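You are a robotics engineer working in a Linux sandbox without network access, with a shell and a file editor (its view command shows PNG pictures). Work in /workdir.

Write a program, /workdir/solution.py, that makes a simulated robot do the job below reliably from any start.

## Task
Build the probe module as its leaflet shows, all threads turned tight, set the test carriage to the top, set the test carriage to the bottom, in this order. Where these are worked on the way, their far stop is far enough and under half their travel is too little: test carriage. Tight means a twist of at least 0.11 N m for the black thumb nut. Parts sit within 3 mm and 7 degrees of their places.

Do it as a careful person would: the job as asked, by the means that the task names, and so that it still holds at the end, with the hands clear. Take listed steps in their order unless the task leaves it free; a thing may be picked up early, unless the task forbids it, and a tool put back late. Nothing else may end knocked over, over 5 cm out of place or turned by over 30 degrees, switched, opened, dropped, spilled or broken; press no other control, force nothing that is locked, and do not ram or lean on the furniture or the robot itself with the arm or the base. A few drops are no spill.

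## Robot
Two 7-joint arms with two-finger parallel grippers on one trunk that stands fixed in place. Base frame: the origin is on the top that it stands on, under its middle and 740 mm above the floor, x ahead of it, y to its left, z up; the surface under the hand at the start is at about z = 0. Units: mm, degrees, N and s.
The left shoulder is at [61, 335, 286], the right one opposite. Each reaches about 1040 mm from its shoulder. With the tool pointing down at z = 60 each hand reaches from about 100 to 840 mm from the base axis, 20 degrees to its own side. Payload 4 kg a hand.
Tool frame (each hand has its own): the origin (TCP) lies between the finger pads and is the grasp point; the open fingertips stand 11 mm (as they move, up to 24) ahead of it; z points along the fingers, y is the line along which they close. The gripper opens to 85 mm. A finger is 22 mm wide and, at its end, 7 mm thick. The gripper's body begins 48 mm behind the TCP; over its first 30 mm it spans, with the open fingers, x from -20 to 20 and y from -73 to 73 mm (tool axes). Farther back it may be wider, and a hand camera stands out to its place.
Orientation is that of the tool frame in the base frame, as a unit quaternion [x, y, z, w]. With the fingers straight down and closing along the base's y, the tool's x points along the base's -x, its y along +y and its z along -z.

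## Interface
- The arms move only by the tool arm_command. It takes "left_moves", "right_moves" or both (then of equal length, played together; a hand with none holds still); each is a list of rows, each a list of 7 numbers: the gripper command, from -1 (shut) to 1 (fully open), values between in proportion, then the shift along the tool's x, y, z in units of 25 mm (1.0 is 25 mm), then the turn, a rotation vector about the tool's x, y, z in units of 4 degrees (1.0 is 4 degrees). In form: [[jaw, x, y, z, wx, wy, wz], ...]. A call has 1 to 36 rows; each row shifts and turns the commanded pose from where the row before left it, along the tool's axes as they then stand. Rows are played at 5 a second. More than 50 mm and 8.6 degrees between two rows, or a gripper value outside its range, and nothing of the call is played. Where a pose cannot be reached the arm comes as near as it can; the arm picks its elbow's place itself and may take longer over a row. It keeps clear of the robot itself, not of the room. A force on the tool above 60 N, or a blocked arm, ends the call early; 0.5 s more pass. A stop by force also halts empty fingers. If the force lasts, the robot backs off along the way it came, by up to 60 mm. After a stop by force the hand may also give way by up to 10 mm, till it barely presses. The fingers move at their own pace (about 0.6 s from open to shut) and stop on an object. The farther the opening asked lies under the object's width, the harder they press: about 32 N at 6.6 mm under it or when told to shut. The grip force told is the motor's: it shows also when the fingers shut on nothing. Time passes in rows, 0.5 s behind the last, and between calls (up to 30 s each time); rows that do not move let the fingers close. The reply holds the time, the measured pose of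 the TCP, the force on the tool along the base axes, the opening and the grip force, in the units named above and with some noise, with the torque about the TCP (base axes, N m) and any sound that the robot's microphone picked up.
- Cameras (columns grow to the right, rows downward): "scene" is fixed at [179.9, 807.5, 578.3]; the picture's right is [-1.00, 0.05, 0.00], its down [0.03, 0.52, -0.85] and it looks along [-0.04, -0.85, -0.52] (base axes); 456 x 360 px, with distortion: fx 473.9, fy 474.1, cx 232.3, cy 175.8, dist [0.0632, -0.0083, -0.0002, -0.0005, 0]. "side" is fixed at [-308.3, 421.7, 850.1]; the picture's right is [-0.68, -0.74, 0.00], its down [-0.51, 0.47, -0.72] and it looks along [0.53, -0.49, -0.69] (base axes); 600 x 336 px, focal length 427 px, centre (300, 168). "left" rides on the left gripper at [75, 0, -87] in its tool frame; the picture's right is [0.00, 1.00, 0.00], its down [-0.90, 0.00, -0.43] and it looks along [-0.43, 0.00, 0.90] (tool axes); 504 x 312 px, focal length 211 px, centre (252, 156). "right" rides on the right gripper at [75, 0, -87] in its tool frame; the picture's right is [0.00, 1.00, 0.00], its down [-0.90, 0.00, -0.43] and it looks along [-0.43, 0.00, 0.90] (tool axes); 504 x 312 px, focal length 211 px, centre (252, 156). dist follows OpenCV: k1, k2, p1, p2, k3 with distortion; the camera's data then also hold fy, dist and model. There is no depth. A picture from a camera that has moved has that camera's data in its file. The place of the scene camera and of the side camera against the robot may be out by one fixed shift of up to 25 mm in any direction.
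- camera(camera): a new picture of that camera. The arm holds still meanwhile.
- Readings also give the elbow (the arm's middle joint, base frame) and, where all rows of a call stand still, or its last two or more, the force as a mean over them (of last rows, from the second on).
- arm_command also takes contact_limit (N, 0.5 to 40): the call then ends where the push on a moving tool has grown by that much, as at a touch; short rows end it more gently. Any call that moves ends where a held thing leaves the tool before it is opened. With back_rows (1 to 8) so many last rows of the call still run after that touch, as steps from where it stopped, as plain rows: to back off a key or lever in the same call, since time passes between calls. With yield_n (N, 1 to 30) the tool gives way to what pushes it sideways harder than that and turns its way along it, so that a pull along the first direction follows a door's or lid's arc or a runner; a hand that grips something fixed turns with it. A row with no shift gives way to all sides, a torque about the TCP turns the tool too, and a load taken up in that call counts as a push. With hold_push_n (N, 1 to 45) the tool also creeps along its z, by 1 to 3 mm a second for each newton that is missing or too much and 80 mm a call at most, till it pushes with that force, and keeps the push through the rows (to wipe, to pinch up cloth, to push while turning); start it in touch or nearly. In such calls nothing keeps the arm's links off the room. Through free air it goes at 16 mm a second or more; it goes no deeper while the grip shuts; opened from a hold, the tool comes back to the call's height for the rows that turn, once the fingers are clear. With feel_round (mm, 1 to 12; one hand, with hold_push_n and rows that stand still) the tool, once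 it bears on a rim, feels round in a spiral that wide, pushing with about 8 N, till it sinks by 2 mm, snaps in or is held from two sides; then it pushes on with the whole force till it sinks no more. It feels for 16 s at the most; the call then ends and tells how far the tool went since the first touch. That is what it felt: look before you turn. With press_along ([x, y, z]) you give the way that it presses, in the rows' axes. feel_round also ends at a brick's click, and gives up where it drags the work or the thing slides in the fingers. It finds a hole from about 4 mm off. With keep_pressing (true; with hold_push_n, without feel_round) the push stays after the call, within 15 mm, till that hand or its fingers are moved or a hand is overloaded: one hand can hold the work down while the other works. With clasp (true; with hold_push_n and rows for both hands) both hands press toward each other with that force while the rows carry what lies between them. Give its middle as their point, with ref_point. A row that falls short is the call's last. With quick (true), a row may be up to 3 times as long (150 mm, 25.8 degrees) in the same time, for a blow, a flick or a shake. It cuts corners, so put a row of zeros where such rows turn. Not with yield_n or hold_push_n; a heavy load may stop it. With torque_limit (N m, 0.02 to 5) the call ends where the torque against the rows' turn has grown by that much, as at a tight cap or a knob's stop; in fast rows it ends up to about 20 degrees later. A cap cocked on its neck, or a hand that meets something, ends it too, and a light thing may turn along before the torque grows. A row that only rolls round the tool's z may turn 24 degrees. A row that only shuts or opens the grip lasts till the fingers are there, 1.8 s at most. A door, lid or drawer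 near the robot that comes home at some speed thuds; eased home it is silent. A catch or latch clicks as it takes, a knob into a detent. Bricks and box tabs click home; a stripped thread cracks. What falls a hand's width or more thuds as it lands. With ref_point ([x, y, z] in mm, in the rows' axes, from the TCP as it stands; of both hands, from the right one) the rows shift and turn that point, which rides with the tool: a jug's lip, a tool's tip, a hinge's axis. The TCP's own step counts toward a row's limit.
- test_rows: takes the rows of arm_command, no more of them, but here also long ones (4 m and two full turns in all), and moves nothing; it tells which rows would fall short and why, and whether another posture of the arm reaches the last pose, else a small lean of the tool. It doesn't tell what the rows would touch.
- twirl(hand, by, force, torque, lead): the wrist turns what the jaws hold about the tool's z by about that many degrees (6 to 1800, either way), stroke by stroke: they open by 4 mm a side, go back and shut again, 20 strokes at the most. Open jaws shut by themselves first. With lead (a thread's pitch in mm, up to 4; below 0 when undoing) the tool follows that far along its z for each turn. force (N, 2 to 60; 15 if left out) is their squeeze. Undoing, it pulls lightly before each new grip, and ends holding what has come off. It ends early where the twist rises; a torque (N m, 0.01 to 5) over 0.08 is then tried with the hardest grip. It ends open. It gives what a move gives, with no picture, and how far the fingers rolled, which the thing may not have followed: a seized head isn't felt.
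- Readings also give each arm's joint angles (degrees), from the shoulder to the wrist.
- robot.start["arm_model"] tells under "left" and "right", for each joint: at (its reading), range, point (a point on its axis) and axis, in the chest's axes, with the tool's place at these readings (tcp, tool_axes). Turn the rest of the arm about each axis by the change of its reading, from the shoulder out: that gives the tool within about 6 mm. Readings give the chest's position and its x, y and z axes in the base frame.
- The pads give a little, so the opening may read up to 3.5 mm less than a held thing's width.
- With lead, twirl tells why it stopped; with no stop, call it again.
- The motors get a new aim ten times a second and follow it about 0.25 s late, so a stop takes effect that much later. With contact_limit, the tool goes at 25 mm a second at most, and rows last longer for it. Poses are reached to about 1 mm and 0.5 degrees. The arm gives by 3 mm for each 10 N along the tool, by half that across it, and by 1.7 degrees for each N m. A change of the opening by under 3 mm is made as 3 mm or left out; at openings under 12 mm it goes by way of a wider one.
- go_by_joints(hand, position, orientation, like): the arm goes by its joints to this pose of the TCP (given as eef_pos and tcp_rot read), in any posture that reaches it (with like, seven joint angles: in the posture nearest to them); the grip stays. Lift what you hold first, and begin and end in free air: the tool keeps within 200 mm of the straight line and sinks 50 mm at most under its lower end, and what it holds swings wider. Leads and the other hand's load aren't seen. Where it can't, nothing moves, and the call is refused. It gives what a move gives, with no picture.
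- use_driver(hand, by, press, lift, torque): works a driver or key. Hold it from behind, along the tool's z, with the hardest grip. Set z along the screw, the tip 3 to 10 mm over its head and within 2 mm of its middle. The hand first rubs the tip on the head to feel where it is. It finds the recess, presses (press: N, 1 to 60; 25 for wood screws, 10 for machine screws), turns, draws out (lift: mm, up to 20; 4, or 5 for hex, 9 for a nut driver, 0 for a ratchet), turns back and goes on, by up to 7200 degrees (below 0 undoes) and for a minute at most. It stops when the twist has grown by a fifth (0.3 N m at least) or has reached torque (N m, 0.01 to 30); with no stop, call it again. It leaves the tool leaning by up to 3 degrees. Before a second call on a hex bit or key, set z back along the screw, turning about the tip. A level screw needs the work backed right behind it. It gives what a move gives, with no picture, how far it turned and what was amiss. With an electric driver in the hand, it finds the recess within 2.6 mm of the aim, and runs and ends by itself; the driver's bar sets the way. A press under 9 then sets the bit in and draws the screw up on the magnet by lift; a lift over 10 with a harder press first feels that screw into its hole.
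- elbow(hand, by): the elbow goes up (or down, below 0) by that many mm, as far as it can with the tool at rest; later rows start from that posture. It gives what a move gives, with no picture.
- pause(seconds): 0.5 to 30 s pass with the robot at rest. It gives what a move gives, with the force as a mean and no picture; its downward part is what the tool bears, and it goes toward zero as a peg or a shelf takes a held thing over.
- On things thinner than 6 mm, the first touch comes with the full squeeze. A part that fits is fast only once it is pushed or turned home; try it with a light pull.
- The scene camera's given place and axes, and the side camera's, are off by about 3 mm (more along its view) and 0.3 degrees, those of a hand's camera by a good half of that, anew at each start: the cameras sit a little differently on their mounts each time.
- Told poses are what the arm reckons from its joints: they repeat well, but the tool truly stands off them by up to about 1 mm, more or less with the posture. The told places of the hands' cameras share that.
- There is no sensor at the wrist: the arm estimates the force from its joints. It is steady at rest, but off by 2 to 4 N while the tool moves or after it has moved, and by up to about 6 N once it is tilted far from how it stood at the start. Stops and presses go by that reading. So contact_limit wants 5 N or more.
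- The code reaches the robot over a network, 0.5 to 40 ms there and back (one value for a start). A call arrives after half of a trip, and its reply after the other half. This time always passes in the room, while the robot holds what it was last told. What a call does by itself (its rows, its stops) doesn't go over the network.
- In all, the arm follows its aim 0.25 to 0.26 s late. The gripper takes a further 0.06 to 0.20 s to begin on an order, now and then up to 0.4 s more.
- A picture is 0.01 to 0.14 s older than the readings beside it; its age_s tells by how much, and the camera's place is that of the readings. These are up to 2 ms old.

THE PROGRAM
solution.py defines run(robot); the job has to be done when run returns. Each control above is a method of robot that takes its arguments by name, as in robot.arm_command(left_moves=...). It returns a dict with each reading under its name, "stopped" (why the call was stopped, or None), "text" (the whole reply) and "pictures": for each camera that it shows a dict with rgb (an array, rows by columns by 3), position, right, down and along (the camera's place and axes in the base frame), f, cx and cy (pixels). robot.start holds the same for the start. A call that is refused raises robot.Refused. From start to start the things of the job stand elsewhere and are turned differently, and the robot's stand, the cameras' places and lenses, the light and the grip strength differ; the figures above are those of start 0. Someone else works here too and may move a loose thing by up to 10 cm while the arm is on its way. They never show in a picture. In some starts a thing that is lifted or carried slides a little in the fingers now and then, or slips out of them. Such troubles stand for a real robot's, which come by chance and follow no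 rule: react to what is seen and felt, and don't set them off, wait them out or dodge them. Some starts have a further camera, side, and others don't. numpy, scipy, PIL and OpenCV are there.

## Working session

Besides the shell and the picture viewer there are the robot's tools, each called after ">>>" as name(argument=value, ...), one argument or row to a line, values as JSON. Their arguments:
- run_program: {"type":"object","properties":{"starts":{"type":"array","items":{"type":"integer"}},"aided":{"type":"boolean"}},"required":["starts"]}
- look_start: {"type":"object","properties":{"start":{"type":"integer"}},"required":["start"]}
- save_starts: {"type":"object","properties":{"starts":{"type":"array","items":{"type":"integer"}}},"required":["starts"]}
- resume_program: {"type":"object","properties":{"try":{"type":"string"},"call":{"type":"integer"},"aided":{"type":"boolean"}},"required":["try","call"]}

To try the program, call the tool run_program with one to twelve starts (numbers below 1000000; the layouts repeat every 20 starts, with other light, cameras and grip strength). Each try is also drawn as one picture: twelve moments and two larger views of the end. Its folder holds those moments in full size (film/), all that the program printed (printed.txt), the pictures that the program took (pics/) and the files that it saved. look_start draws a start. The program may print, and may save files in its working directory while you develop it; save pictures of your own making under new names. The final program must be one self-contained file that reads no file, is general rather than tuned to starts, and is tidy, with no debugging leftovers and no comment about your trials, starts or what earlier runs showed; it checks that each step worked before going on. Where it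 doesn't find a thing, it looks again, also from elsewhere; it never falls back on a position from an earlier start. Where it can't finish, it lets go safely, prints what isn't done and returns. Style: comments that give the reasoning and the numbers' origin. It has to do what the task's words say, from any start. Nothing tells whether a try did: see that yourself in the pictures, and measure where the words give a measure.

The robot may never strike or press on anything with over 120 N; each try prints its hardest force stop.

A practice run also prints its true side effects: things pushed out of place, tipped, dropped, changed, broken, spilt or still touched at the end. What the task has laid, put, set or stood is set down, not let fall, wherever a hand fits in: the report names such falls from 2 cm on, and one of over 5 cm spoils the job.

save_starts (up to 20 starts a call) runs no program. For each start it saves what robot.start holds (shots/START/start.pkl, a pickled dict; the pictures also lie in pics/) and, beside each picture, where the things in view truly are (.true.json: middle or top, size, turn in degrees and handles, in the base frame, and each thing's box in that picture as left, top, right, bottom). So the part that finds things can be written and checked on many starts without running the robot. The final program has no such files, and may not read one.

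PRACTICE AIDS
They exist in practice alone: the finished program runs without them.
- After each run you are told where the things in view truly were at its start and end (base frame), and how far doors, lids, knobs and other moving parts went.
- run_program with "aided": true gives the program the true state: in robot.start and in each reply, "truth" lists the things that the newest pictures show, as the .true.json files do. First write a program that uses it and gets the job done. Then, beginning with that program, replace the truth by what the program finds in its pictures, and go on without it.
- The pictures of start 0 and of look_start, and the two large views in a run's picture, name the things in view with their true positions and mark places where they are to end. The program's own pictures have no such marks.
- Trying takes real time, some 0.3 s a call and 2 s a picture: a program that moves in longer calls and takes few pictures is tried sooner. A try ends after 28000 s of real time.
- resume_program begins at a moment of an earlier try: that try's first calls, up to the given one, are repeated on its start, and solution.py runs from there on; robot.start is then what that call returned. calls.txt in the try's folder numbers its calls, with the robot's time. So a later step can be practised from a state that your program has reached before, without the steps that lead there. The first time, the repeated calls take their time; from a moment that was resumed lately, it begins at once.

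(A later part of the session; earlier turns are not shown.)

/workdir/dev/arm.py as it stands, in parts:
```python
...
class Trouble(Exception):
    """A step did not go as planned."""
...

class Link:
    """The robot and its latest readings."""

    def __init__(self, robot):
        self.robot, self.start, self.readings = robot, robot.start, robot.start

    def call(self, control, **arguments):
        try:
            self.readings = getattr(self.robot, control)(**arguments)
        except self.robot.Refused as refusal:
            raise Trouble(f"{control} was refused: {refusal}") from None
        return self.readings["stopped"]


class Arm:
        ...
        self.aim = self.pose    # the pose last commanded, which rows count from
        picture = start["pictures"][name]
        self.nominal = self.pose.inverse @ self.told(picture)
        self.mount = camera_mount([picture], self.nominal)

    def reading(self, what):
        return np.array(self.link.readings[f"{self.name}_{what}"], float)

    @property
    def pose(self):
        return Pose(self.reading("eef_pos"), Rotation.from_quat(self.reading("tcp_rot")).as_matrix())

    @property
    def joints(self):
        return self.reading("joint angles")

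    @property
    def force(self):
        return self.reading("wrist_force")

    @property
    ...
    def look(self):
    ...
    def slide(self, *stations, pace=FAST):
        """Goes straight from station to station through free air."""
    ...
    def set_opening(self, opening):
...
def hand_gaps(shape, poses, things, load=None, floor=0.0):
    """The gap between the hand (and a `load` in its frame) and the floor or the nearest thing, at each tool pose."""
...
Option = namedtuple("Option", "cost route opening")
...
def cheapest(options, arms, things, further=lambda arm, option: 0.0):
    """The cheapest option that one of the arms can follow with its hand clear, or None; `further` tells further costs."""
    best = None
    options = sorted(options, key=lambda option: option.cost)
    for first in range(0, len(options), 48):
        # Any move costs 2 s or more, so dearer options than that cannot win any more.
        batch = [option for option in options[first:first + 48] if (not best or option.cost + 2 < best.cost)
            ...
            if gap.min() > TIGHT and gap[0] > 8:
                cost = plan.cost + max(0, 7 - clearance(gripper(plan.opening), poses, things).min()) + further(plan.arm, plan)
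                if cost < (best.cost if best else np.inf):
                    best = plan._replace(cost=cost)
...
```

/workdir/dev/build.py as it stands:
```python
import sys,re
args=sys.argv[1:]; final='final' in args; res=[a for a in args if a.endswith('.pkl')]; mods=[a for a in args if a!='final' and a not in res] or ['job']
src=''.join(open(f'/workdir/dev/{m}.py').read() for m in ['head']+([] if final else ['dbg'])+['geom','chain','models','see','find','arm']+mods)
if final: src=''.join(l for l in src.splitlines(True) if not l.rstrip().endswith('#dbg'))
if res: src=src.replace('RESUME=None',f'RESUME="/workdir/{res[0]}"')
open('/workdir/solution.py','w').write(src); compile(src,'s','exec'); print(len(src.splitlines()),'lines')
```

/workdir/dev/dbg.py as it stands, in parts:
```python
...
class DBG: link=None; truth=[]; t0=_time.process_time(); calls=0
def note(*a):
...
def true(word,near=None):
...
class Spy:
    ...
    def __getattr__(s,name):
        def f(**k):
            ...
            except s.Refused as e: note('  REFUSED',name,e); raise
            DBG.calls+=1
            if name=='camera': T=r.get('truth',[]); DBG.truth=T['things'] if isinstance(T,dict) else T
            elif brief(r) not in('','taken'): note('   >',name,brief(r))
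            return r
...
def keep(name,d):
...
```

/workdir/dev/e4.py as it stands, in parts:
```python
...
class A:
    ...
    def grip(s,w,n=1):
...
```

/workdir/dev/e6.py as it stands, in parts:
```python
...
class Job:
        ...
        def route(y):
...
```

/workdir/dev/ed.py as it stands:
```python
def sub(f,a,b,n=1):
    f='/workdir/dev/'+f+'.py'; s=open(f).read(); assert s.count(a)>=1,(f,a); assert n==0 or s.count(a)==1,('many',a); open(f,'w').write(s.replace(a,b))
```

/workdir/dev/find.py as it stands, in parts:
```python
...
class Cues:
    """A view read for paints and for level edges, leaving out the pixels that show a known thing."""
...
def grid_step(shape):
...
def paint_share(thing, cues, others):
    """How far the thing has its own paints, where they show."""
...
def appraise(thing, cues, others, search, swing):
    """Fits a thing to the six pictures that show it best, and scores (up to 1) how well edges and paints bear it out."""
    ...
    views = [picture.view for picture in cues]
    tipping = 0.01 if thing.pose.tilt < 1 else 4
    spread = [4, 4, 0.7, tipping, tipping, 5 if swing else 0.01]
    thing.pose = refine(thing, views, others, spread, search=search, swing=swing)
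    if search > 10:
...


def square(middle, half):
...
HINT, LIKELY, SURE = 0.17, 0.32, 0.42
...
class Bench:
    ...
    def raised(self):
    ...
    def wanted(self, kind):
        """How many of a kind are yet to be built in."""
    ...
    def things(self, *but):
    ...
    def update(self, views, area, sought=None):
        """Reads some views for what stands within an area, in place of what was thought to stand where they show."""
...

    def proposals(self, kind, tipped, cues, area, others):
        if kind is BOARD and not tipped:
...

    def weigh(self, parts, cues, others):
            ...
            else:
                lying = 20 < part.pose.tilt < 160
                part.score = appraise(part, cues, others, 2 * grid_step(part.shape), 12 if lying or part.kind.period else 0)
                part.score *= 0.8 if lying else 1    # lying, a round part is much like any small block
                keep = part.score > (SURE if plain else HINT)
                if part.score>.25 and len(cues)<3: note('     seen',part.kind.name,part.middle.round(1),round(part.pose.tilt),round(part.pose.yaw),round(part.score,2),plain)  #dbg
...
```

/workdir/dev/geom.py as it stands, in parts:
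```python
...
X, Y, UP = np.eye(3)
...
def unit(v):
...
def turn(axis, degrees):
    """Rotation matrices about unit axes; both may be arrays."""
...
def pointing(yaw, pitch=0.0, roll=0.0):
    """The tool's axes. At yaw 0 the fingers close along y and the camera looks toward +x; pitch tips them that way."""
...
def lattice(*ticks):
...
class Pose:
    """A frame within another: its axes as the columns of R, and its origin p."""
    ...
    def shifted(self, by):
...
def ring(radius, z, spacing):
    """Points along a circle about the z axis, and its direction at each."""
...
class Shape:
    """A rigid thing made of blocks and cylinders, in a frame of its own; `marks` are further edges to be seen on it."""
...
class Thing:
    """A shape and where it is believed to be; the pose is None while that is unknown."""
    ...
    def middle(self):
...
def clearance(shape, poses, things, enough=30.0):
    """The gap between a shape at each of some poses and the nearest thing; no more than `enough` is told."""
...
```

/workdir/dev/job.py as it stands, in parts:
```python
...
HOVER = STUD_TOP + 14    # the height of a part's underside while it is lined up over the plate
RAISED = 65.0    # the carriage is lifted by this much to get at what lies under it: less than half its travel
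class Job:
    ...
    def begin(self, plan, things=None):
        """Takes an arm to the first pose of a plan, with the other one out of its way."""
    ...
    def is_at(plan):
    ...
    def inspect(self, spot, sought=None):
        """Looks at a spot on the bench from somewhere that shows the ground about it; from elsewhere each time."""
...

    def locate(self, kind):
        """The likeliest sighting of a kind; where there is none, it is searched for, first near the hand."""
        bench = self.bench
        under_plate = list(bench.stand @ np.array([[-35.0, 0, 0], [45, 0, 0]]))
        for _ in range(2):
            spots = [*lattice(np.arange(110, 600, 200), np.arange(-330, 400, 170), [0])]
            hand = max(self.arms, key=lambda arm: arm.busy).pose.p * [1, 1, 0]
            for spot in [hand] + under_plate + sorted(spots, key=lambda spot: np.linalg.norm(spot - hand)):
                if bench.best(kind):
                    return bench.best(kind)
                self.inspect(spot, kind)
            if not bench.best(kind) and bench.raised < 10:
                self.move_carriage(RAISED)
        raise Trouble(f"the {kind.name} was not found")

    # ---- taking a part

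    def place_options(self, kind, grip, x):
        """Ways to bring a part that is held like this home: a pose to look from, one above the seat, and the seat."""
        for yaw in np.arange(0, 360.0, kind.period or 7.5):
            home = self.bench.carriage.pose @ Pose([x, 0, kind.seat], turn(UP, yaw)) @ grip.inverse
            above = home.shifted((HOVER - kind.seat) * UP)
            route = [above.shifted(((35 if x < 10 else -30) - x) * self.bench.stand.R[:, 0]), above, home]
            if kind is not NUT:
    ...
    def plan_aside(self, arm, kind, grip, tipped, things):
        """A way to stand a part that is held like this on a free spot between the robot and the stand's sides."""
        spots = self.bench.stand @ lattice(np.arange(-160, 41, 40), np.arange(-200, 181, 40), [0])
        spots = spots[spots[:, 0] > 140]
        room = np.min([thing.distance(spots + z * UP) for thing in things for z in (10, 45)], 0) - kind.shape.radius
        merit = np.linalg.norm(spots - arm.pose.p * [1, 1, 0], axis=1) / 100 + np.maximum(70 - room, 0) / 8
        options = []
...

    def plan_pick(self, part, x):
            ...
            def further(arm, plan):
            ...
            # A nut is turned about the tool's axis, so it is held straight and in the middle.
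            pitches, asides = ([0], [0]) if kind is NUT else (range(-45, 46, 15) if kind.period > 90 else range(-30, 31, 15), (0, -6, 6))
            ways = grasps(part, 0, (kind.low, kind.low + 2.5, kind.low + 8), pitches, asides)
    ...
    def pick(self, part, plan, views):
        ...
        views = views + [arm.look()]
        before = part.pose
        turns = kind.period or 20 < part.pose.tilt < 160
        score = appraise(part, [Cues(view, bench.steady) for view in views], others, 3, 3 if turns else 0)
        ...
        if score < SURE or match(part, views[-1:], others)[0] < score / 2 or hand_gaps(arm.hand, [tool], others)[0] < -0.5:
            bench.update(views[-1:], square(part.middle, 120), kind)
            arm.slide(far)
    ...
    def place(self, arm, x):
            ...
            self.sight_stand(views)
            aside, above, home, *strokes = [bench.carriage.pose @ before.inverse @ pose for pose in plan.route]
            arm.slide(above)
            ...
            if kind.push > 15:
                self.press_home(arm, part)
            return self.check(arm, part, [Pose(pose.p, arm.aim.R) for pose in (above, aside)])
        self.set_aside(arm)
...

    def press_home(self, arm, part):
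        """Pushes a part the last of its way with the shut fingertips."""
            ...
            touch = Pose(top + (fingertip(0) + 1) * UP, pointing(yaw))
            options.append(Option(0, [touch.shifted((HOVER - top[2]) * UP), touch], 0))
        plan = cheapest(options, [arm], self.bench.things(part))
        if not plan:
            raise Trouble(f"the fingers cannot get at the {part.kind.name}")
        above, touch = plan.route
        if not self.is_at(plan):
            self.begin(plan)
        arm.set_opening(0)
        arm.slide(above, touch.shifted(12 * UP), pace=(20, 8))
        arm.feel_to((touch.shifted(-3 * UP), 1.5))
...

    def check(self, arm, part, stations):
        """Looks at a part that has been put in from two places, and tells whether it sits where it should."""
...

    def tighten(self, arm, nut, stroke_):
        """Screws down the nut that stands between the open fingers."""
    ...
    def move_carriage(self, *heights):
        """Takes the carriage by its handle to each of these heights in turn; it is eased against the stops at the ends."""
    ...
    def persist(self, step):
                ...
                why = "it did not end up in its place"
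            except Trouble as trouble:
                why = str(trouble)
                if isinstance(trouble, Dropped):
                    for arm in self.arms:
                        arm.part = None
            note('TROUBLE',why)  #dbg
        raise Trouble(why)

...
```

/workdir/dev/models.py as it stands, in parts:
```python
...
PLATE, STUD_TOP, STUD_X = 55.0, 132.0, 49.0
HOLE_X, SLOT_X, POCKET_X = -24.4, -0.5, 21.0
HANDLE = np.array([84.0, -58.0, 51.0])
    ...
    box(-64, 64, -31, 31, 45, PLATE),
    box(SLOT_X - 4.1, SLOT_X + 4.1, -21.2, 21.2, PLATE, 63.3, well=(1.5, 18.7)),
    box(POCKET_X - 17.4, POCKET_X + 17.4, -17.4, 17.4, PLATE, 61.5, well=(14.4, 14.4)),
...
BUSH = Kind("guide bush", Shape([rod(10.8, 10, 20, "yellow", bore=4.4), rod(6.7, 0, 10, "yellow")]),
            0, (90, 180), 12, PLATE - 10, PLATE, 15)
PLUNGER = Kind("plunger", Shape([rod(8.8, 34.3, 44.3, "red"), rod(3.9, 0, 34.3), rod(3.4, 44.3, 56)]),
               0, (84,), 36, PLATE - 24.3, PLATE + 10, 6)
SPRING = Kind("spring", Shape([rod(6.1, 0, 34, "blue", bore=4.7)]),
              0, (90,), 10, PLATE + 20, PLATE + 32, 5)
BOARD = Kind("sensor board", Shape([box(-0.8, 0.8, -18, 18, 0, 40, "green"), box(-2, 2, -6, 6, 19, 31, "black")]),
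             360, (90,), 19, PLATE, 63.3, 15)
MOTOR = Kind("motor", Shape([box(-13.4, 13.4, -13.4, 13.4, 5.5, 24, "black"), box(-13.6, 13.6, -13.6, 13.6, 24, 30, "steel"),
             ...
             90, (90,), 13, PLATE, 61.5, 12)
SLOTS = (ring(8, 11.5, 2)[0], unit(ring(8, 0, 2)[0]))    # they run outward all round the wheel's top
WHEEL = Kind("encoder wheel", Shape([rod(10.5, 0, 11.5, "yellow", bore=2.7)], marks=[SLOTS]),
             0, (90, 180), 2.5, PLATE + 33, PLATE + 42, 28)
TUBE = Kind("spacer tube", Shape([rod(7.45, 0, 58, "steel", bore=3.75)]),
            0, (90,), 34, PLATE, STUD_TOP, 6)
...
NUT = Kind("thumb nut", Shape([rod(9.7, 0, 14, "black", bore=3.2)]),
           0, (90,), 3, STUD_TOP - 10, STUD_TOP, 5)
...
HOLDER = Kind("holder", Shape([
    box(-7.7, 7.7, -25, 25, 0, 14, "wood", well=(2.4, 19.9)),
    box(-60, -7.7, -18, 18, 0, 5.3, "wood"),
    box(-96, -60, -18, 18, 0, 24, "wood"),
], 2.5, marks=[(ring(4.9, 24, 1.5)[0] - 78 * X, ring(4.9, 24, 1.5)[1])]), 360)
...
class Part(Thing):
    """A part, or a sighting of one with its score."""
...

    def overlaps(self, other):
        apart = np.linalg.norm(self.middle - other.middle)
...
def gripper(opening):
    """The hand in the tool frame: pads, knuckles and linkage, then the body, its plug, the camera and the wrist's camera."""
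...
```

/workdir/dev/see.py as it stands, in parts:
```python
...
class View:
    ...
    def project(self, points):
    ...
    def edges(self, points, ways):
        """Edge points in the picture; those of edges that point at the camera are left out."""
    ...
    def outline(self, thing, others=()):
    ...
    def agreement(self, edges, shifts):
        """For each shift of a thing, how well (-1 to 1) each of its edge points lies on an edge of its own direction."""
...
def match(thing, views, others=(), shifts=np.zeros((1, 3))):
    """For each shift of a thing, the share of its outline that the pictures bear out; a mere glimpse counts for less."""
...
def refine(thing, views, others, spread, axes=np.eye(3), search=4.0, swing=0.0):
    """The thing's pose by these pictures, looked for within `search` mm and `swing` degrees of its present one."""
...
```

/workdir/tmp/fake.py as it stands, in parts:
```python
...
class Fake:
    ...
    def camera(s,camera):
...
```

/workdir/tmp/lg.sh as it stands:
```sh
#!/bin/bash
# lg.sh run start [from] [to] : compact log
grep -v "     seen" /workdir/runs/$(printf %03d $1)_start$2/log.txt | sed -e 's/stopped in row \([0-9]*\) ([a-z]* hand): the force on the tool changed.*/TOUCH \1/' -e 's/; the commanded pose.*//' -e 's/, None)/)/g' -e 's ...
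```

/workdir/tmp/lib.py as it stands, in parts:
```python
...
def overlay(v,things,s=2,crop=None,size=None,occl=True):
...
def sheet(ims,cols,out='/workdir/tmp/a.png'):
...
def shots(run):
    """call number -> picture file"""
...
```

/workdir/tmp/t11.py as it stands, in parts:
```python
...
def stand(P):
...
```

```bash
cd /workdir/dev && python - <<'E'
from ed import sub
sub('models','-24.4, -0.5, 21.0','-24.4, -3.2, 21.0')
sub('models','PLATE, 63.3, well=(1.5, 18.7))','PLATE, 64, well=(1.3, 18.4))')
sub('models','19, PLATE, 63.3, 15)','19, PLATE, 64, 15)')
sub('arm','''class Link:''','''class Lost(Trouble):
    """A part is nowhere to be seen, so trying again is no use."""


class Link:''')
s=open('job.py').read()
a=s.index('    def locate(self, kind):'); b=s.index('    # ---- taking a part')
s=s[:a]+'''    def locate(self, kind):
        """A likely sighting of a kind. Hints are followed up first; then the bench is searched, from the hand outward."""
        bench = self.bench
        for again in (False, True):
            hand = max(self.arms, key=lambda arm: arm.busy).pose.p * [1, 1, 0]
            spots = sorted(lattice(np.arange(110, 600, 200), np.arange(-330, 400, 170), [0]), key=lambda spot: np.linalg.norm(spot - hand))
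            spots = [*bench.stand @ np.array([[-35.0, 0, 0], [45, 0, 0]]), *spots]
            followed = []
            while spots:
                hints = sorted((part for part in bench.sightings if part.kind is kind), key=lambda part: -part.score)
                if bench.best(kind) and bench.best(kind).score > LIKELY:
                    return bench.best(kind)
                hints = [part.middle for part in hints if sum(np.linalg.norm(part.middle - spot) < 25 for spot in followed) < 2]
                if hints and len(followed) < 12:
                    followed.append(hints[0])
                    self.inspect(hints[0], kind)
                else:
                    self.inspect(spots.pop(0), kind)
            if not again and bench.raised < 10:
                self.move_carriage(RAISED)
        raise Lost(f"the {kind.name} was not found")

'''+s[b:]
a=s.index('    def check(self, arm, part, stations):'); b=s.index('    def tighten(')
s=s[:a]+'''    def excess(self, part):
        """Looks at a part on the plate from the side: by how many mm does it stand too high? None if it is not there."""
        bench, options = self.bench, []
        spot, mount = part.middle, self.arms[0].nominal
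        for bearing, yaw, pitch in lattice([-110, -90, -70, 70, 90, 110], np.arange(0, 360, 30), [0, 25]):
            # From 45 degrees above, a millimetre of height makes most of a pixel.
            eye, R = spot + 150 * (bench.stand.R @ turn(UP, bearing) @ X + UP), pointing(yaw, pitch)
            right, down, depth = (spot - eye) @ R @ mount.R
            if abs(right) < 0.9 * depth and -0.5 * depth < down < 0.15 * depth:
                options.append(Option(abs(abs(bearing) - 90) / 20 + self.random.uniform(0, 1), [Pose(eye - R @ mount.p, R)], 36))
        plan = cheapest(options, self.arms, bench.things())
        if not plan:
            raise Trouble(f"there is no view of the {part.kind.name}")
        self.begin(plan)
        view = plan.arm.look()
        others = bench.things(part)
        # One view leaves the distance open, but that is the same for the part as for the plate.
        carriage = refine(bench.carriage, [view], bench.things(bench.carriage), [1.1, 1.1, 0.3, 0.01, 0.01, 0.1], search=1.6)
        seen = Thing(part.shape, carriage @ bench.carriage.pose.inverse @ part.pose)
        shifts = lattice([-0.7, 0, 0.7], [0], np.arange(-1.5, 24, 0.5))
        scores = match(seen, [view], others, shifts)
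        # Rings along a part, such as the spring's coils, repeat; the seat is given the benefit of the doubt.
        best = (scores * np.where(shifts[:, 2] < 2, 1, 0.85)).argmax()
        seen.pose = seen.pose.shifted(shifts[best])
        score = scores[best] * (0.3 + 0.7 * paint_share(seen, [Cues(view, bench.steady)], others))
        note('CHECK',part.kind.name,shifts[best],round(scores[best],2),round(score,2),'else',shifts[(scores*(shifts[:,2]>2.9)).argmax()],(scores*(shifts[:,2]>2.9)).max().round(2),(carriage.p-bench.carriage.pose.p).round(1),plan.arm.name,round(plan.route[0].yaw),part.middle.round(1),true(part.kind.name,part.middle))  #dbg
        return shifts[best, 2] if score > HINT else None

    def check(self, arm, part):
        """Tells whether a part that has been put in sits in its place; one that stands proud is pressed down first."""
        excess = self.excess(part)
        if excess is None or excess > 2:
            excess = self.excess(part)
        if excess is not None and excess > 2 and part.kind is not NUT:
            self.press_home(part, excess)
            excess = self.excess(part)
        if excess is not None and excess <= 2:
            return True
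        self.bench.seated.remove(part)
        if excess is not None:
            part.pose, part.score = part.pose.shifted(excess * UP), SURE
            self.bench.sightings.append(part)
        return False

'''+s[b:]
open('job.py','w').write(s)
sub('job','''                self.press_home(arm, part)
            return self.check(arm, part, [Pose(pose.p, arm.aim.R) for pose in (above, aside)])''','''                self.press_home(part, 2)
            return self.check(part)''')
sub('job','def check(self, arm, part):','def check(self, part):')
sub('job','aside, above, home, *strokes =','_, above, home, *strokes =')
sub('job','def press_home(self, arm, part):','def press_home(self, part, excess):')
sub('job','''        plan = cheapest(options, [arm], self.bench.things(part))''','''        plan = cheapest(options, self.arms, self.bench.things(part))''')
sub('job','''        above, touch = plan.route
        if not self.is_at(plan):
            self.begin(plan)
        arm.set_opening(0)
        arm.slide(above, touch.shifted(12 * UP), pace=(20, 8))''','''        arm, (above, touch) = plan.arm, plan.route
        self.begin(plan)
        arm.set_opening(0)
        arm.slide(touch.shifted((excess + 8) * UP), pace=(20, 8))''')
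sub('job','''touch.shifted((HOVER - top[2]) * UP), touch]''','''touch.shifted(max(HOVER - top[2], excess + 15) * UP), touch]''')
sub('job','''        """A way to stand a part that is held like this on a free spot between the robot and the stand's sides."""
''','''        """A way to stand a part that is held like this on a free spot between the robot and the stand's sides."""
        if kind is BOARD:
            homes = [holder.pose @ grip.inverse for holder in things if holder.shape is HOLDER.shape]
            return cheapest([Option(0, [down.shifted(90 * UP), down], 46) for down in homes], [arm], things)
''')
sub('job','''            except Trouble as trouble:
                why = str(trouble)
''','''            except Lost:
                raise
            except Trouble as trouble:
                why = str(trouble)
''')
sub('job','''            note('TROUBLE',why)  #dbg
''','''            note('TROUBLE',why); DBG.troubles+=1  #dbg
            if DBG.troubles>MAX_TROUBLES: raise Lost('practice: '+why)  #dbg
''')
sub('dbg','''            DBG.calls+=1
''','''            DBG.calls+=1
            if DBG.calls>MAX_CALLS: raise SystemExit('practice: too many calls')
''')
sub('dbg','RESUME=None\n','RESUME=None\nMAX_TROUBLES=1; MAX_CALLS=800; DBG.troubles=0\n')
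E
cd .. && python dev/build.py
```

```text
1867 lines
```

>>> run_program(
  starts=[0,10],
  aided=true,
)

```text
start 0: the program ran to its end; ended at 451 s after 275 calls; force stops 0; side effects: none; picture: runs/023_start0/film.png
truly, at the start (base frame, mm): brass guide bush middle [92.0, 116.0, 10.0], turned -79.0 degrees; red probe plunger middle [244.0, 233.0, 28.0], turned -174.0 degrees; blue coil spring middle [250.0, 306.0, 17.0], turned 58.0 degrees; green sensor board middle [382.0, 229.0, 20.0], turned -67.0 degrees; small square motor middle [163.0, -124.0, 21.0], turned 91.0 degrees; spacer tube middle [135.0, -43.0, 29.0], turned -44.0 degrees; spacer tube middle [163.0, -208.0, 29.0], turned 21.0 degrees; white module cover middle [230.0, -303.0, 30.0], turned 149.0 degrees; yellow encoder wheel middle [302.0, -105.0, 6.0], turned 110.0 degrees; black thumb nut middle [355.0, 86.0, 7.0], turned 80.0 degrees; black thumb nut middle [300.0, -56.0, 7.0], turned -7.0 degrees; test carriage middle [365.0, 53.0, 63.0], slid to 0.0 (shut 0.0, open 150.0); probe module leaflet middle [584.0, -199.0, 133.0], turned -89.0 degrees; wooden parts holder middle [341.0, 212.0, 12.0], turned -67.0 degrees; purple motor driver middle [355.0, 355.0, 13.0], turned -90.0 degrees; yellow fuse module middle [285.0, 355.0, 14.0], turned -90.0 degrees
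truly, at the end (base frame, mm): brass guide bush middle [271.0, 55.0, 55.0], turned -125.0 degrees; red probe plunger middle [271.0, 56.0, 59.0], turned -145.0 degrees; blue coil spring middle [271.0, 55.0, 92.0], turned 103.0 degrees; green sensor board middle [293.0, 55.0, 75.0], turned -90.0 degrees; small square motor middle [316.0, 55.0, 76.0], turned 180.0 degrees; spacer tube middle [135.0, -43.0, 29.0], turned -44.0 degrees; spacer tube middle [163.0, -208.0, 29.0], turned 21.0 degrees; white module cover middle [230.0, -303.0, 30.0], turned 149.0 degrees; yellow encoder wheel middle [302.0, -105.0, 6.0], turned 110.0 degrees; black thumb nut middle [355.0, 86.0, 7.0], turned 80.0 degrees; black thumb nut middle [300.0, -56.0, 7.0], turned -7.0 degrees; test carriage middle [365.0, 53.0, 63.0], slid to -0.0 (shut 0.0, open 150.0)
truly, parts that move: test carriage slides from 0 (shut) to 150 (open) mm: 0 at the start, 0 to 0 on the way, -0 at the end
Stopped, because practice: the encoder wheel could not be taken. Not done: the encoder wheel, the spacer tube, the spacer tube, the cover, the thumb nut, the thumb nut, the carriage's run to the top and the bottom.

start 10: the program ran to its end; ended at 490 s after 280 calls; force stops 0; side effects: none; picture: runs/023_start10/film.png
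truly, at the start (base frame, mm): brass guide bush middle [462.0, 151.0, 10.0], turned -166.0 degrees; red probe plunger middle [214.0, 277.0, 28.0], turned -95.0 degrees; blue coil spring middle [201.0, 78.0, 17.0], turned 51.0 degrees; green sensor board middle [396.0, 179.0, 20.0], turned -98.0 degrees; small square motor middle [319.0, -117.0, 21.0], turned -122.0 degrees; spacer tube middle [364.0, -199.0, 29.0], turned 146.0 degrees; spacer tube middle [336.0, -61.0, 29.0], turned 146.0 degrees; white module cover middle [127.0, -148.0, 30.0], turned 60.0 degrees; yellow encoder wheel middle [304.0, 118.0, 6.0], turned -125.0 degrees; black thumb nut middle [465.0, -62.0, 7.0], turned -174.0 degrees; black thumb nut middle [285.0, -243.0, 7.0], turned -43.0 degrees; test carriage middle [415.0, 53.0, 63.0], slid to 0.0 (shut 0.0, open 150.0); probe module leaflet middle [630.0, -221.0, 133.0], turned -90.0 degrees; wooden parts holder middle [353.0, 185.0, 12.0], turned -98.0 degrees; purple motor driver middle [405.0, 355.0, 13.0], turned -90.0 degrees; yellow fuse module middle [335.0, 355.0, 14.0], turned -90.0 degrees
truly, at the end (base frame, mm): brass guide bush middle [321.0, 55.0, 120.0], turned -61.0 degrees; red probe plunger middle [321.0, 56.0, 124.0], turned -80.0 degrees; blue coil spring middle [321.0, 55.0, 157.0], turned 36.0 degrees; green sensor board middle [342.0, 55.0, 140.0], turned -90.0 degrees; small square motor middle [366.0, 55.0, 141.0], turned 0.0 degrees; spacer tube middle [364.0, -199.0, 29.0], turned 146.0 degrees; spacer tube middle [336.0, -61.0, 29.0], turned 146.0 degrees; white module cover middle [127.0, -148.0, 30.0], turned 60.0 degrees; yellow encoder wheel middle [304.0, 118.0, 6.0], turned -125.0 degrees; black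 thumb nut middle [465.0, -62.0, 7.0], turned -174.0 degrees; black thumb nut middle [285.0, -243.0, 7.0], turned -43.0 degrees; test carriage middle [415.0, 53.0, 129.0], slid to 65.4 (shut 0.0, open 150.0)
truly, parts that move: test carriage slides from 0 (shut) to 150 (open) mm: 0 at the start, 0 to 65.4 on the way, 65.4 at the end
Stopped, because practice: the encoder wheel could not be taken. Not done: the encoder wheel, the spacer tube, the spacer tube, the cover, the thumb nut, the thumb nut, the carriage's run to the top and the bottom.
```

```bash
cd /workdir; W=230 tmp/lg.sh 23 10 | grep -v "big\|TOUCH\|ease\|in hand\| stand\|STEP" | sed -n 1,130p
```

```text
85#35] PLAN guide bush [462.9 151.4 9.4] 0 0 0.83 right yaw -135 lean 0 open 36 cost 9.2 tipped None [50. 51. -0. 55. 0. 74. -5.] [([462, 151, 10], 0, -166.0)]
128#42] PLAN guide bush [462.7 150.6 9. ] 0 0 0.89 right yaw -135 lean 0 open 36 cost 7.9 tipped None [50. 51. -0. 56. 0. 74. -5.] [([462, 151, 10], 0, -166.0)]
134#44] near [-0.2 -0. -0.3] 0.85 [462.5 150.6 8.7] 0.0 -0.0 [([462, 151, 10], 0, -166.0)]
139#47] shut 22.1 38.5 [-0. -0.2 0.2] [-0.9 2.2 0.5]
139#48] grip [-1. -0. 0.]
142#51] ASIDE [186. 175. 36.] -105 0 [76. 39. -0. 86. 0. 55. -1.]
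146#54] ASIDE [186. 175. 36.] -105 0 [76. 39. -0. 86. 0. 55. -1.]
152#56] down [0.1 0.1 -1.2] [0.8 -0.6 -0.7]
157#60] TROUBLE it did not end up in its place
157#60] PLAN guide bush [301.8 123.5 9.8] 0 0 0.76 right yaw -120 lean 0 open 36 cost 15.6 tipped None [62. 35. -0. 85. 0. 59. -2.] [([186, 175, 101], 1, -136.0)]
169#63] PLAN guide bush [305.7 120.5 9.8] 0 0 0.81 right yaw -90 lean 0 open 36 cost 5.1 tipped None [61. 35. -0. 86. 0. 59. 29.] [([186, 175, 10], 0, -136.0)]
175#66] PLAN guide bush [186.8 174.8 9.6] 0 0 0.82 right yaw -75 lean 0 open 36 cost 4.4 tipped None [76. 36. -0. 84. 0. 60. 29.] [([186, 175, 10], 0, -136.0)]
180#69] PLAN guide bush [186.6 175.4 9.3] 0 0 0.9 right yaw -75 lean 0 open 36 cost 4.0 tipped None [76. 36. -0. 84. 0. 60. 29.] [([186, 175, 10], 0, -136.0)]
184#71] near [-0.2 -0.2 -0.4] 0.87 [186.5 175.2 9. ] 0.0 -0.0 [([186, 175, 10], 0, -136.0)]
189#74] shut 22.1 38.4 [0.1 -0.1 0.5] [-2.2 -0.5 0.1]
189#75] grip [0.9 0. -0. ]
192#78] PLACE guide bush yaw 0 cost 7.7 [50. 32. 0. 86. -0. 62. 130.]
207#85] insert [-0.4 0.1 10. ] [0.2 -0.1 -0.6]
210#86] nudge [-0.4 0.3 0.4] [-2.4 -1.3 6.3]
211#87] press [-0.4 0.3 0.4] [-4.1 -4.1 16.5]
220#94] CHECK guide bush [0. 0. -1.5] 0.82 0.82 else [0. 0. 4.] 0.33 [-0.2 -0.7 -0.1] right -30 [321. 55.4 54.6] [([321, 55, 55], 0, -61.0)]
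220#94] PLAN plunger [214.5 277.1 27.7] 0 0 0.74 right yaw -15 lean 0 open 32 cost 3.0 tipped None [76. 49. -0. 53. 0. 77. 89.] [([214, 277, 28], 0, -95.0)]
223#97] PLAN plunger [214.5 277.1 27.6] 0 0 0.7 right yaw -15 lean 0 open 32 cost 2.7 tipped None [76. 49. -0. 53. 0. 77. 89.] [([214, 277, 28], 0, -95.0)]
227#99] near [-0.1 -0.4 -0.5] 0.67 [214.5 276.7 27. ] 0.0 -0.0 [([214, 277, 28], 0, -95.0)]
232#102] shut 17.7 38.8 [-0.3 -0.2 -0.1] [0.1 0.4 0.5]
232#103] grip [0.3 0. 0. ]
236#106] PLACE plunger yaw 0 cost 5.6 [50. 31. 0. 84. -0. 65. 130.]
250#113] insert [0.4 0.4 0. ] [-1.4 -2.8 5.8]
251#114] press [0.5 0.4 0. ] [-1.3 -2.6 5.7]
260#121] CHECK plunger [0. 0. -1.] 0.55 0.55 else [-0.7 0. 4.5] 0.28 [-0.1 0.4 0. ] right -30 [321.2 55.3 58.3] [([321, 55, 59], 0, -80.0)]
260#121] PLAN spring [201.6 77.9 17.1] 0 0 0.68 right yaw 15 lean 0 open 26 cost 1.8 tipped None [71. 27. 0. 103. -0. 51. 124.] [([201, 78, 17], 0, 51.0)]
265#124] PLAN spring [201.3 78.4 17. ] 0 0 0.79 right yaw 15 lean 0 open 26 cost 0.7 tipped None [71. 27. 0. 103. -0. 51. 124.] [([201, 78, 17], 0, 51.0)]
268#126] near [0.1 0. -0.1] 0.78 [201.4 78.5 16.9] 0.0 0.0 [([201, 78, 17], 0, 51.0)]
274#129] shut 12.4 39.3 [0.1 -0.3 -0. ] [-2.4 0.3 -0.2]
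274#130] grip [-0.2 -0. 0. ]
277#133] PLACE spring yaw 0 cost 1.4 [50. 32. 0. 86. -0. 61. 130.]
289#141] insert [0.5 -0.1 0.2] [-0.6 -2.8 4.4]
290#142] press [0.5 -0. 0.2] [0.7 -3.2 4.5]
298#149] CHECK spring [0. 0. -1.] 0.59 0.56 else [-0.7 0. 8.5] 0.42 [-0. -0.4 -0.1] right -30 [320.9 55.5 91.5] [([321, 55, 92], 0, 36.0)]
298#149] PLAN sensor board [399.1 178.3 18.6] 0 -4 0.71 right yaw -4 lean 0 open 50 cost 3.3 tipped None [56. 48. -0. 60. 0. 72. 119.] [([396, 179, 20], 0, -98.0)]
302#152] PLAN sensor board [396.5 178.8 18.6] 0 -6 0.44 right yaw -6 lean 0 open 50 cost 2.9 tipped None [56. 48. -0. 61. 0. 72. 118.] [([396, 179, 20], 0, -98.0)]
306#154] near [0. 0.1 -0.3] 0.53 [396.5 178.9 18.3] 0.0 -7.6 [([396, 179, 20], 0, -98.0)]
311#157] shut 36.1 39.0 [0.2 -0.1 0.7] [-2.1 -0.4 1. ]
311#158] grip [-1.3 0. -0. ]
315#161] PLACE sensor board yaw 0 cost 0.7 [50. 32. 0. 86. -0. 62. 130.]
325#169] insert [-0.2 0.2 9.4] [0.3 0.3 1.2]
328#170] nudge [0.2 0.7 9.2] [-0.3 -0.4 6.3]
328#171] > arm_command the right tool went since the first touch: [-0.3, -0.8, -8.2] | stopped in row 3 (right hand): it sank and bears again, or is held from two sides
331#171] feel [0.4 -0.3 0.1] [-0.1 -0.1 2.6]
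334#174] press [0.5 0. 0.1] [-2.9 -1.8 15.2]
342#181] CHECK sensor board [0. 0. 0.5] 0.57 0.43 else [0. 0. 4.5] 0.54 [-0.1 -0.4 -0.1] right -30 [342.2 55.3 74.5] [([342, 55, 75], 0, -90.0)]
342#181] PLAN motor [319.1 -116.7 21.3] 0 59 0.59 right yaw -121 lean 0 open 41 cost 2.3 tipped None [39. 16. 0. 120. -0. 45. 20.] [([319, -117, 21], 0, -122.0)]
349#185] PLAN motor [319.7 -117.8 21.1] 0 60 0.65 right yaw -120 lean 0 open 41 cost 1.3 tipped None [39. 16. 0. 120. -0. 45. 21.] [([319, -117, 21], 0, -122.0)]
352#187] near [0.4 -0.1 0.4] 0.6 [320.1 -117.8 21.5] 0.0 59.7 [([319, -117, 21], 0, -122.0)]
357#190] shut 28.1 38.8 [0.4 0.4 -0.4] [-0.4 -0.1 -0.4]
357#191] grip [-1. 0. 0.]
360#194] PLACE motor yaw 0 cost 3.0 [56. 28. 0. 94. -0. 58. 124.]
376#201] insert [-0. -0.1 0.9] [-2. -1.4 5.9]
377#202] press [-0. -0. 0.9] [-3.2 -2.9 11.5]
386#210] CHECK motor [0. 0. 0.] 0.45 0.4 else [0. 0. 3.] 0.38 [-0.2 0.6 0.1] right -30 [366.3 55.4 75.9] [([366, 55, 76], 0, 0.0)]
386#210] PLAN encoder wheel [304.5 118.6 5.6] 0 0 0.62 right yaw -75 lean 0 open 35 cost 5.0 tipped None [61. 36. -0. 87. 0. 57. 44.] [([304, 118, 6], 0, -125.0)]
392#213] PLAN encoder wheel [304.9 118.2 5.5] 177 0 0.89 none [([304, 118, 6], 0, -125.0)]
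392#213] INSPECT [305. 118. 5.] right -60 0 1.0
396#216] PLAN encoder wheel [305.3 118.1 5.6] 172 0 0.92 none [([304, 118, 6], 0, -125.0)]
396#216] CARRIAGE (65,) right -90 30 [84. -65.7 64.4] 24 4.3 [16. 25. 0. 114. -46. 42. 110.]
410#225] shut 16.1 [-0.8 -0.1 0.4] [-1.9 -0.5 2. ]
415#227] moved 64.7 False [-4.9 -1.2 -3.3] 16.1
415#228] truth [([415, 53, 128], None, None, 65.2)]
420#234] truth [([415, 53, 129], None, None, 65.4)]
420#234] INSPECT [305. 118. 6.] right -60 0 1.2
426#238] PLAN encoder wheel [304.8 118.1 5.6] 173 0 0.91 none [([304, 118, 6], 0, -125.0)]
426#238] INSPECT [305. 118. 6.] right -60 0 0.4
429#241] PLAN encoder wheel [305. 118.1 5.6] 172 0 0.9 none [([304, 118, 6], 0, -125.0)]
429#241] INSPECT [305. 118. 6.] right -60 0 0.3
433#244] PLAN encoder wheel [304.9 118.1 5.7] 172 0 0.92 none [([304, 118, 6], 0, -125.0)]
433#244] INSPECT [305. 118. 6.] right -30 0 1.1
439#248] PLAN encoder wheel [305.2 118. 5.5] 170 -1 0.9 none [([304, 118, 6], 0, -125.0)]
439#248] INSPECT [305. 118. 5.] right -30 0 0.5
443#251] PLAN encoder wheel [305.2 118. 5.3] 169 -1 0.91 none [([304, 118, 6], 0, -125.0)]
443#251] INSPECT [305. 118. 5.] right -30 0 1.1
447#254] PLAN encoder wheel [305.2 118. 5.1] 169 -1 0.9 none [([304, 118, 6], 0, -125.0)]
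447#254] INSPECT [305. 118. 5.] right -30 0 0.4
452#257] PLAN encoder wheel [305.2 118. 4.9] 169 -1 0.9 none [([304, 118, 6], 0, -125.0)]
452#257] INSPECT [305. 118. 5.] right -30 0 0.1
456#260] PLAN encoder wheel [305.3 117.9 4.7] 169 -1 0.9 none [([304, 118, 6], 0, -125.0)]
456#260] INSPECT [305. 118. 5.] right -30 0 1.6
460#263] PLAN encoder wheel [305.3 118. 4.5] 169 -1 0.91 none [([304, 118, 6], 0, -125.0)]
460#263] INSPECT [305. 118. 4.] right -60 0 1.2
466#267] PLAN encoder wheel [305.2 118.7 5.6] 176 0 0.91 none [([304, 118, 6], 0, -125.0)]
466#267] INSPECT [305. 119. 6.] right -60 0 0.7
469#270] PLAN encoder wheel [304.9 117.9 5.4] 170 0 0.92 none [([304, 118, 6], 0, -125.0)]
469#270] INSPECT [305. 118. 5.] right -60 0 0.2
474#273] PLAN encoder wheel [304.7 118.6 5.6] 175 0 0.91 none [([304, 118, 6], 0, -125.0)]
474#273] INSPECT [305. 119. 6.] right -60 0 0.7
477#276] PLAN encoder wheel [305. 118.3 5.6] 173 0 0.92 none [([304, 118, 6], 0, -125.0)]
477#276] INSPECT [305. 118. 6.] right -90 0 1.1
482#279] TROUBLE the encoder wheel could not be taken
489#280] END 7
```

```bash
cd /workdir/tmp; export OMP_NUM_THREADS=1; W=230 ./lg.sh 23 0 | grep  "CHECK\|grip\|feel\|press\|PLAN enc" | head -24; cat > t36.py <<'E'
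from lib import *
ims=[]
for run,p,cs in (('023_start10',[304.6,118.2,0],(213,216,238,248)),('023_start0',[302,-105,0],None)):
    S=shots(run); W=Part(WHEEL,Pose(p))
    cs=cs or sorted(S)[-8::2]
    for c in cs:
        v=view(S[c],60); W.pose=refine(Thing(Shape(WHEEL.shape.solids),Pose(p)),[v],[],[2,2,.01,.01,.01,.01]); 
        pts,ways=SLOTS; e=v.edges(W.pose@pts,ways)
        print(c,round(np.linalg.norm(v.camera.p-W.middle)),v.agreement(e,np.zeros((1,3))).mean().round(2), match(W,[v]))
        ims.append(overlay(v,[],crop=W,size=300))
sheet(ims,4)
E
python t36.py
```

```text
127#44] grip [-0.2 -0. 0. ]
145#56] press [0.1 -0.3 0.2] [-1.1 -4.9 15.1]
153#63] CHECK guide bush [0. 0. -1.] 0.8 0.8 else [0. 0. 3.] 0.37 [-0.2 -0.3 0.1] right -30 [270.9 55.3 54.6] [([271, 55, 55], 0, -125.0)]
165#72] grip [-0.3 -0.1 0. ]
184#83] press [0.4 0.5 0.2] [-1.4 -0.9 6.4]
192#90] CHECK plunger [0. 0. -1.5] 0.58 0.58 else [0. 0. 3.] 0.34 [-0.2 -0.1 0.1] right -30 [270.9 55.2 58.2] [([271, 56, 59], 0, -145.0)]
206#99] grip [0.1 -0.1 -0. ]
223#110] press [0.3 0.2 0.2] [0.9 -1.1 3.8]
231#117] CHECK spring [0.7 0. -1.5] 0.69 0.68 else [0.7 0. 3. ] 0.42 [-0.3 0.4 0.2] right -30 [270.7 55. 91.6] [([271, 55, 92], 0, 103.0)]
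244#126] grip [-1. -0. -0.]
263#138] press [0.8 0.1 -1.2] [-0.4 -1.2 15.1]
271#145] CHECK sensor board [0.7 0. 0. ] 0.6 0.33 else [0.7 0. 13.5] 0.61 [-0.5 0.5 0. ] right -30 [292.1 55.1 74.7] [([293, 55, 75], 5, -90.0)]
286#155] grip [-0.6 -0. -0. ]
308#168] press [0.3 -0.1 1.5] [-0.8 -3.3 10.6]
316#176] CHECK motor [0.7 0. 0. ] 0.53 0.49 else [0. 0. 5.] 0.38 [-0.4 0.5 0.2] right -30 [316.4 55.1 75.4] [([316, 55, 76], 0, 180.0)]
316#176] PLAN encoder wheel [302.8 -104.3 4.9] 0 0 0.44 right yaw -30 lean 0 open 35 cost 2.3 tipped None [43. 17. 0. 121. -0. 42. 107.] [([302, -105, 6], 0, 110.0)]
323#180] PLAN encoder wheel [302.5 -103.6 5.7] 178 0 0.85 none [([302, -105, 6], 0, 110.0)]
327#183] PLAN encoder wheel [302.6 -104.1 5.8] 172 0 0.88 none [([302, -105, 6], 0, 110.0)]
331#186] PLAN encoder wheel [302.7 -104. 5.8] 171 0 0.89 none [([302, -105, 6], 0, 110.0)]
336#189] PLAN encoder wheel [303.2 -103.7 5.8] 170 0 0.89 none [([302, -105, 6], 0, 110.0)]
341#192] PLAN encoder wheel [302.6 -104.1 5.7] 170 0 0.89 none [([302, -105, 6], 0, 110.0)]
346#195] PLAN encoder wheel [303. -104.2 5.7] 167 0 0.89 none [([302, -105, 6], 0, 110.0)]
351#198] PLAN encoder wheel [302.7 -103.6 5.8] 178 0 0.84 none [([302, -105, 6], 0, 110.0)]
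354#201] PLAN encoder wheel [302.5 -103.4 5.7] 177 0 0.85 right yaw 180 lean 22 open 35 cost 15.0 tipped 90 [29. 35. 0. 96. -11. 70. -24.] [([302, -105, 6], 0, 110.0)]
213 240 -0.67 [0.56]
216 282 -0.77 [0.49]
238 281 -0.82 [0.48]
248 282 -0.82 [0.48]
253 242 -0.25 [0.57]
259 241 -0.19 [0.6]
265 241 -0.21 [0.6]
271 241 -0.2 [0.61]
```

View /workdir/tmp/a.png

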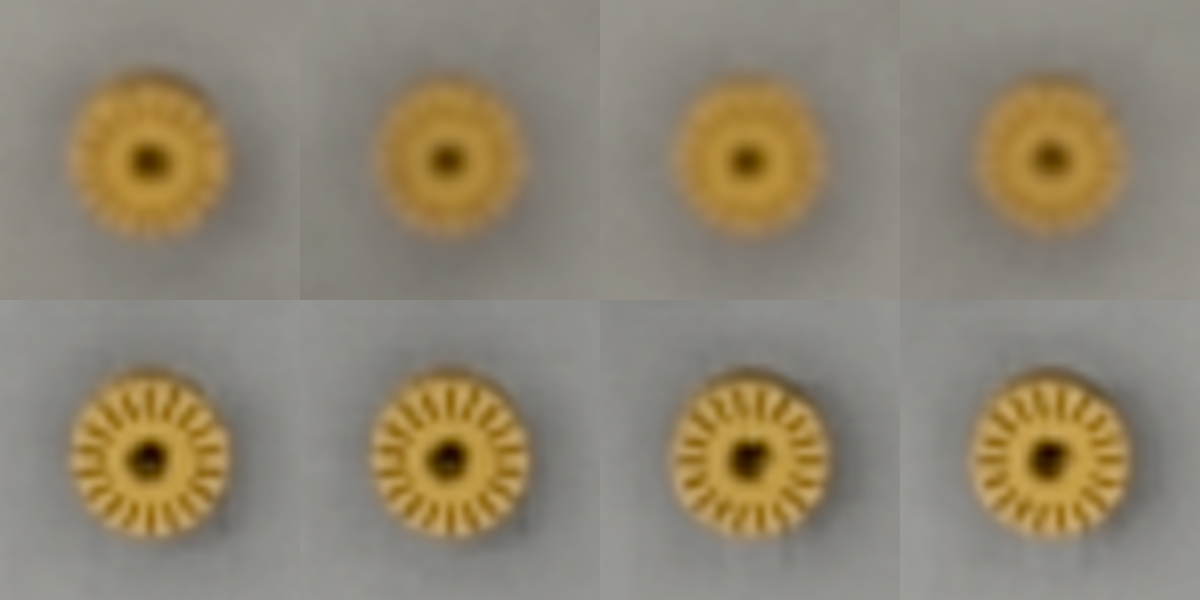

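```bash
cd /workdir/dev && python - <<'E'
from ed import sub
sub('models','''SLOTS = (ring(8, 11.5, 2)[0], unit(ring(8, 0, 2)[0]))    # they run outward all round the wheel's top
''','')
sub('models','bore=2.7)], marks=[SLOTS]),\n             0, (90, 180), 2.5','bore=2.7)]),\n             0, (90,), 2.5')
sub('models','''    def overlaps(self, other):''','''    @property
    def lying(self):
        return 20 < self.pose.tilt < 160

    def overlaps(self, other):''')
sub('find','''    tipping = 0.01 if thing.pose.tilt < 1 else 4
    spread = [4, 4, 0.7, tipping, tipping, 5 if swing else 0.01]
''','''    # A thing that stands has its height from the bench; one that lies may be propped up a little.
    spread = [4, 4, *([0.7, 3, 3] if 20 < thing.pose.tilt < 160 else [0.01] * 3), 5 if swing else 0.01]
''')
sub('find','''                lying = 20 < part.pose.tilt < 160
                part.score = appraise(part, cues, others, 2 * grid_step(part.shape), 12 if lying or part.kind.period else 0)
                part.score *= 0.8 if lying else 1    # lying, a round part is much like any small block
''','''                part.score = appraise(part, cues, others, 2 * grid_step(part.shape), 12 if part.lying or part.kind.period else 0)
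                part.score *= 0.8 if part.lying else 1    # lying, a round part is much like any small block
''')
sub('find','''    def proposals(self''','''    def confirm(self, part, views):
        """Fits a part to close views; tells whether it is still there in the last, and no other kind fits better."""
        cues, others = [Cues(view, self.steady) for view in views], self.things(part)
        score = appraise(part, cues, others, 3, 3 if part.lying or part.kind.period else 0)
        foot = Pose([*part.middle[:2], (part.pose @ part.shape.skin)[:, 2].min()])
        rivals = [appraise(Part(kind, foot), cues, others, 5, 0) for kind in (BUSH, PLUNGER, SPRING, WHEEL, TUBE, NUT)
                  if kind is not part.kind and self.wanted(kind)]
        note('  near',round(score,2),np.round(rivals,2),match(part, views[-1:], others),part.middle.round(1),round(part.pose.tilt,1),round(part.pose.yaw,1),true(part.kind.name,part.middle))  #dbg
        return score > max([LIKELY, *rivals]) and match(part, views[-1:], others)[0] > score / 2

    def proposals(self''')
s=open('job.py').read()
a=s.index('        before = part.pose\n        turns ='); b=s.index('            bench.update(views[-1:], square(part.middle, 120), kind)')
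s=s[:a]+'''        there = bench.confirm(part, views)
        tool = part.pose @ grip.inverse
        if not there or hand_gaps(arm.hand, [tool], others)[0] < -0.5:
'''+s[b:]
open('job.py','w').write(s)
sub('job','range(-30, 31, 15), (0, -6, 6))','range(-30, 31, 15), (0, -4, 4))')
sub('arm','''                cost = plan.cost + max(0, 7 - clearance(gripper(plan.opening), poses, things).min()) + further(plan.arm, plan)
''','''                closeness = np.interp(clearance(gripper(plan.opening), poses, things).min(), [0, 3, 7], [12, 3, 0])
                cost = plan.cost + closeness + further(plan.arm, plan)
''')
sub('job','''lattice([-110, -90, -70, 70, 90, 110],''','''lattice([-120, -105, -90, -75, -60, 60, 75, 90, 105, 120],''')
sub('job','''options.append(Option(abs(abs(bearing) - 90) / 20 + self.random''','''best = 115 if part.kind is BOARD else 90    # from right beside it, the board would be seen edge-on
                options.append(Option(abs(abs(bearing) - best) / 10 + self.random''')
sub('job','''        shifts = lattice([-0.7, 0, 0.7], [0], np.arange(-1.5, 24, 0.5))
        scores = match(seen, [view], others, shifts)
''','''        shifts = lattice([-0.7, 0, 0.7], [0], np.arange(-2.5, 24, 0.5))
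        # Upright edges tell nothing of the height, so each edge counts by how far it moves when the part is raised.
        edges = view.outline(seen, others)
        weights = np.abs((unit(view.project(edges.points + UP) - edges.pixels) * edges.normals).sum(1))
        scores = view.agreement(edges, shifts) @ weights / max(weights.sum(), 15) if len(weights) else np.zeros(len(shifts))
        keep('check',dict(call=DBG.calls,kind=part.kind.name,pose=(seen.pose.p,seen.pose.R),camera=(view.camera.p,view.camera.R)))  #dbg
''')
E
cd .. && ls runs/023_start0/*.pkl runs/023_start10/*.pkl; python dev/build.py
```

```text
runs/023_start0/hand.pkl
runs/023_start0/state_0.pkl
runs/023_start0/state_117.pkl
runs/023_start0/state_145.pkl
runs/023_start0/state_176.pkl
runs/023_start0/state_34.pkl
runs/023_start0/state_63.pkl
runs/023_start0/state_90.pkl
runs/023_start10/hand.pkl
runs/023_start10/state_0.pkl
runs/023_start10/state_121.pkl
runs/023_start10/state_149.pkl
runs/023_start10/state_181.pkl
runs/023_start10/state_210.pkl
runs/023_start10/state_35.pkl
runs/023_start10/state_94.pkl
1882 lines
```

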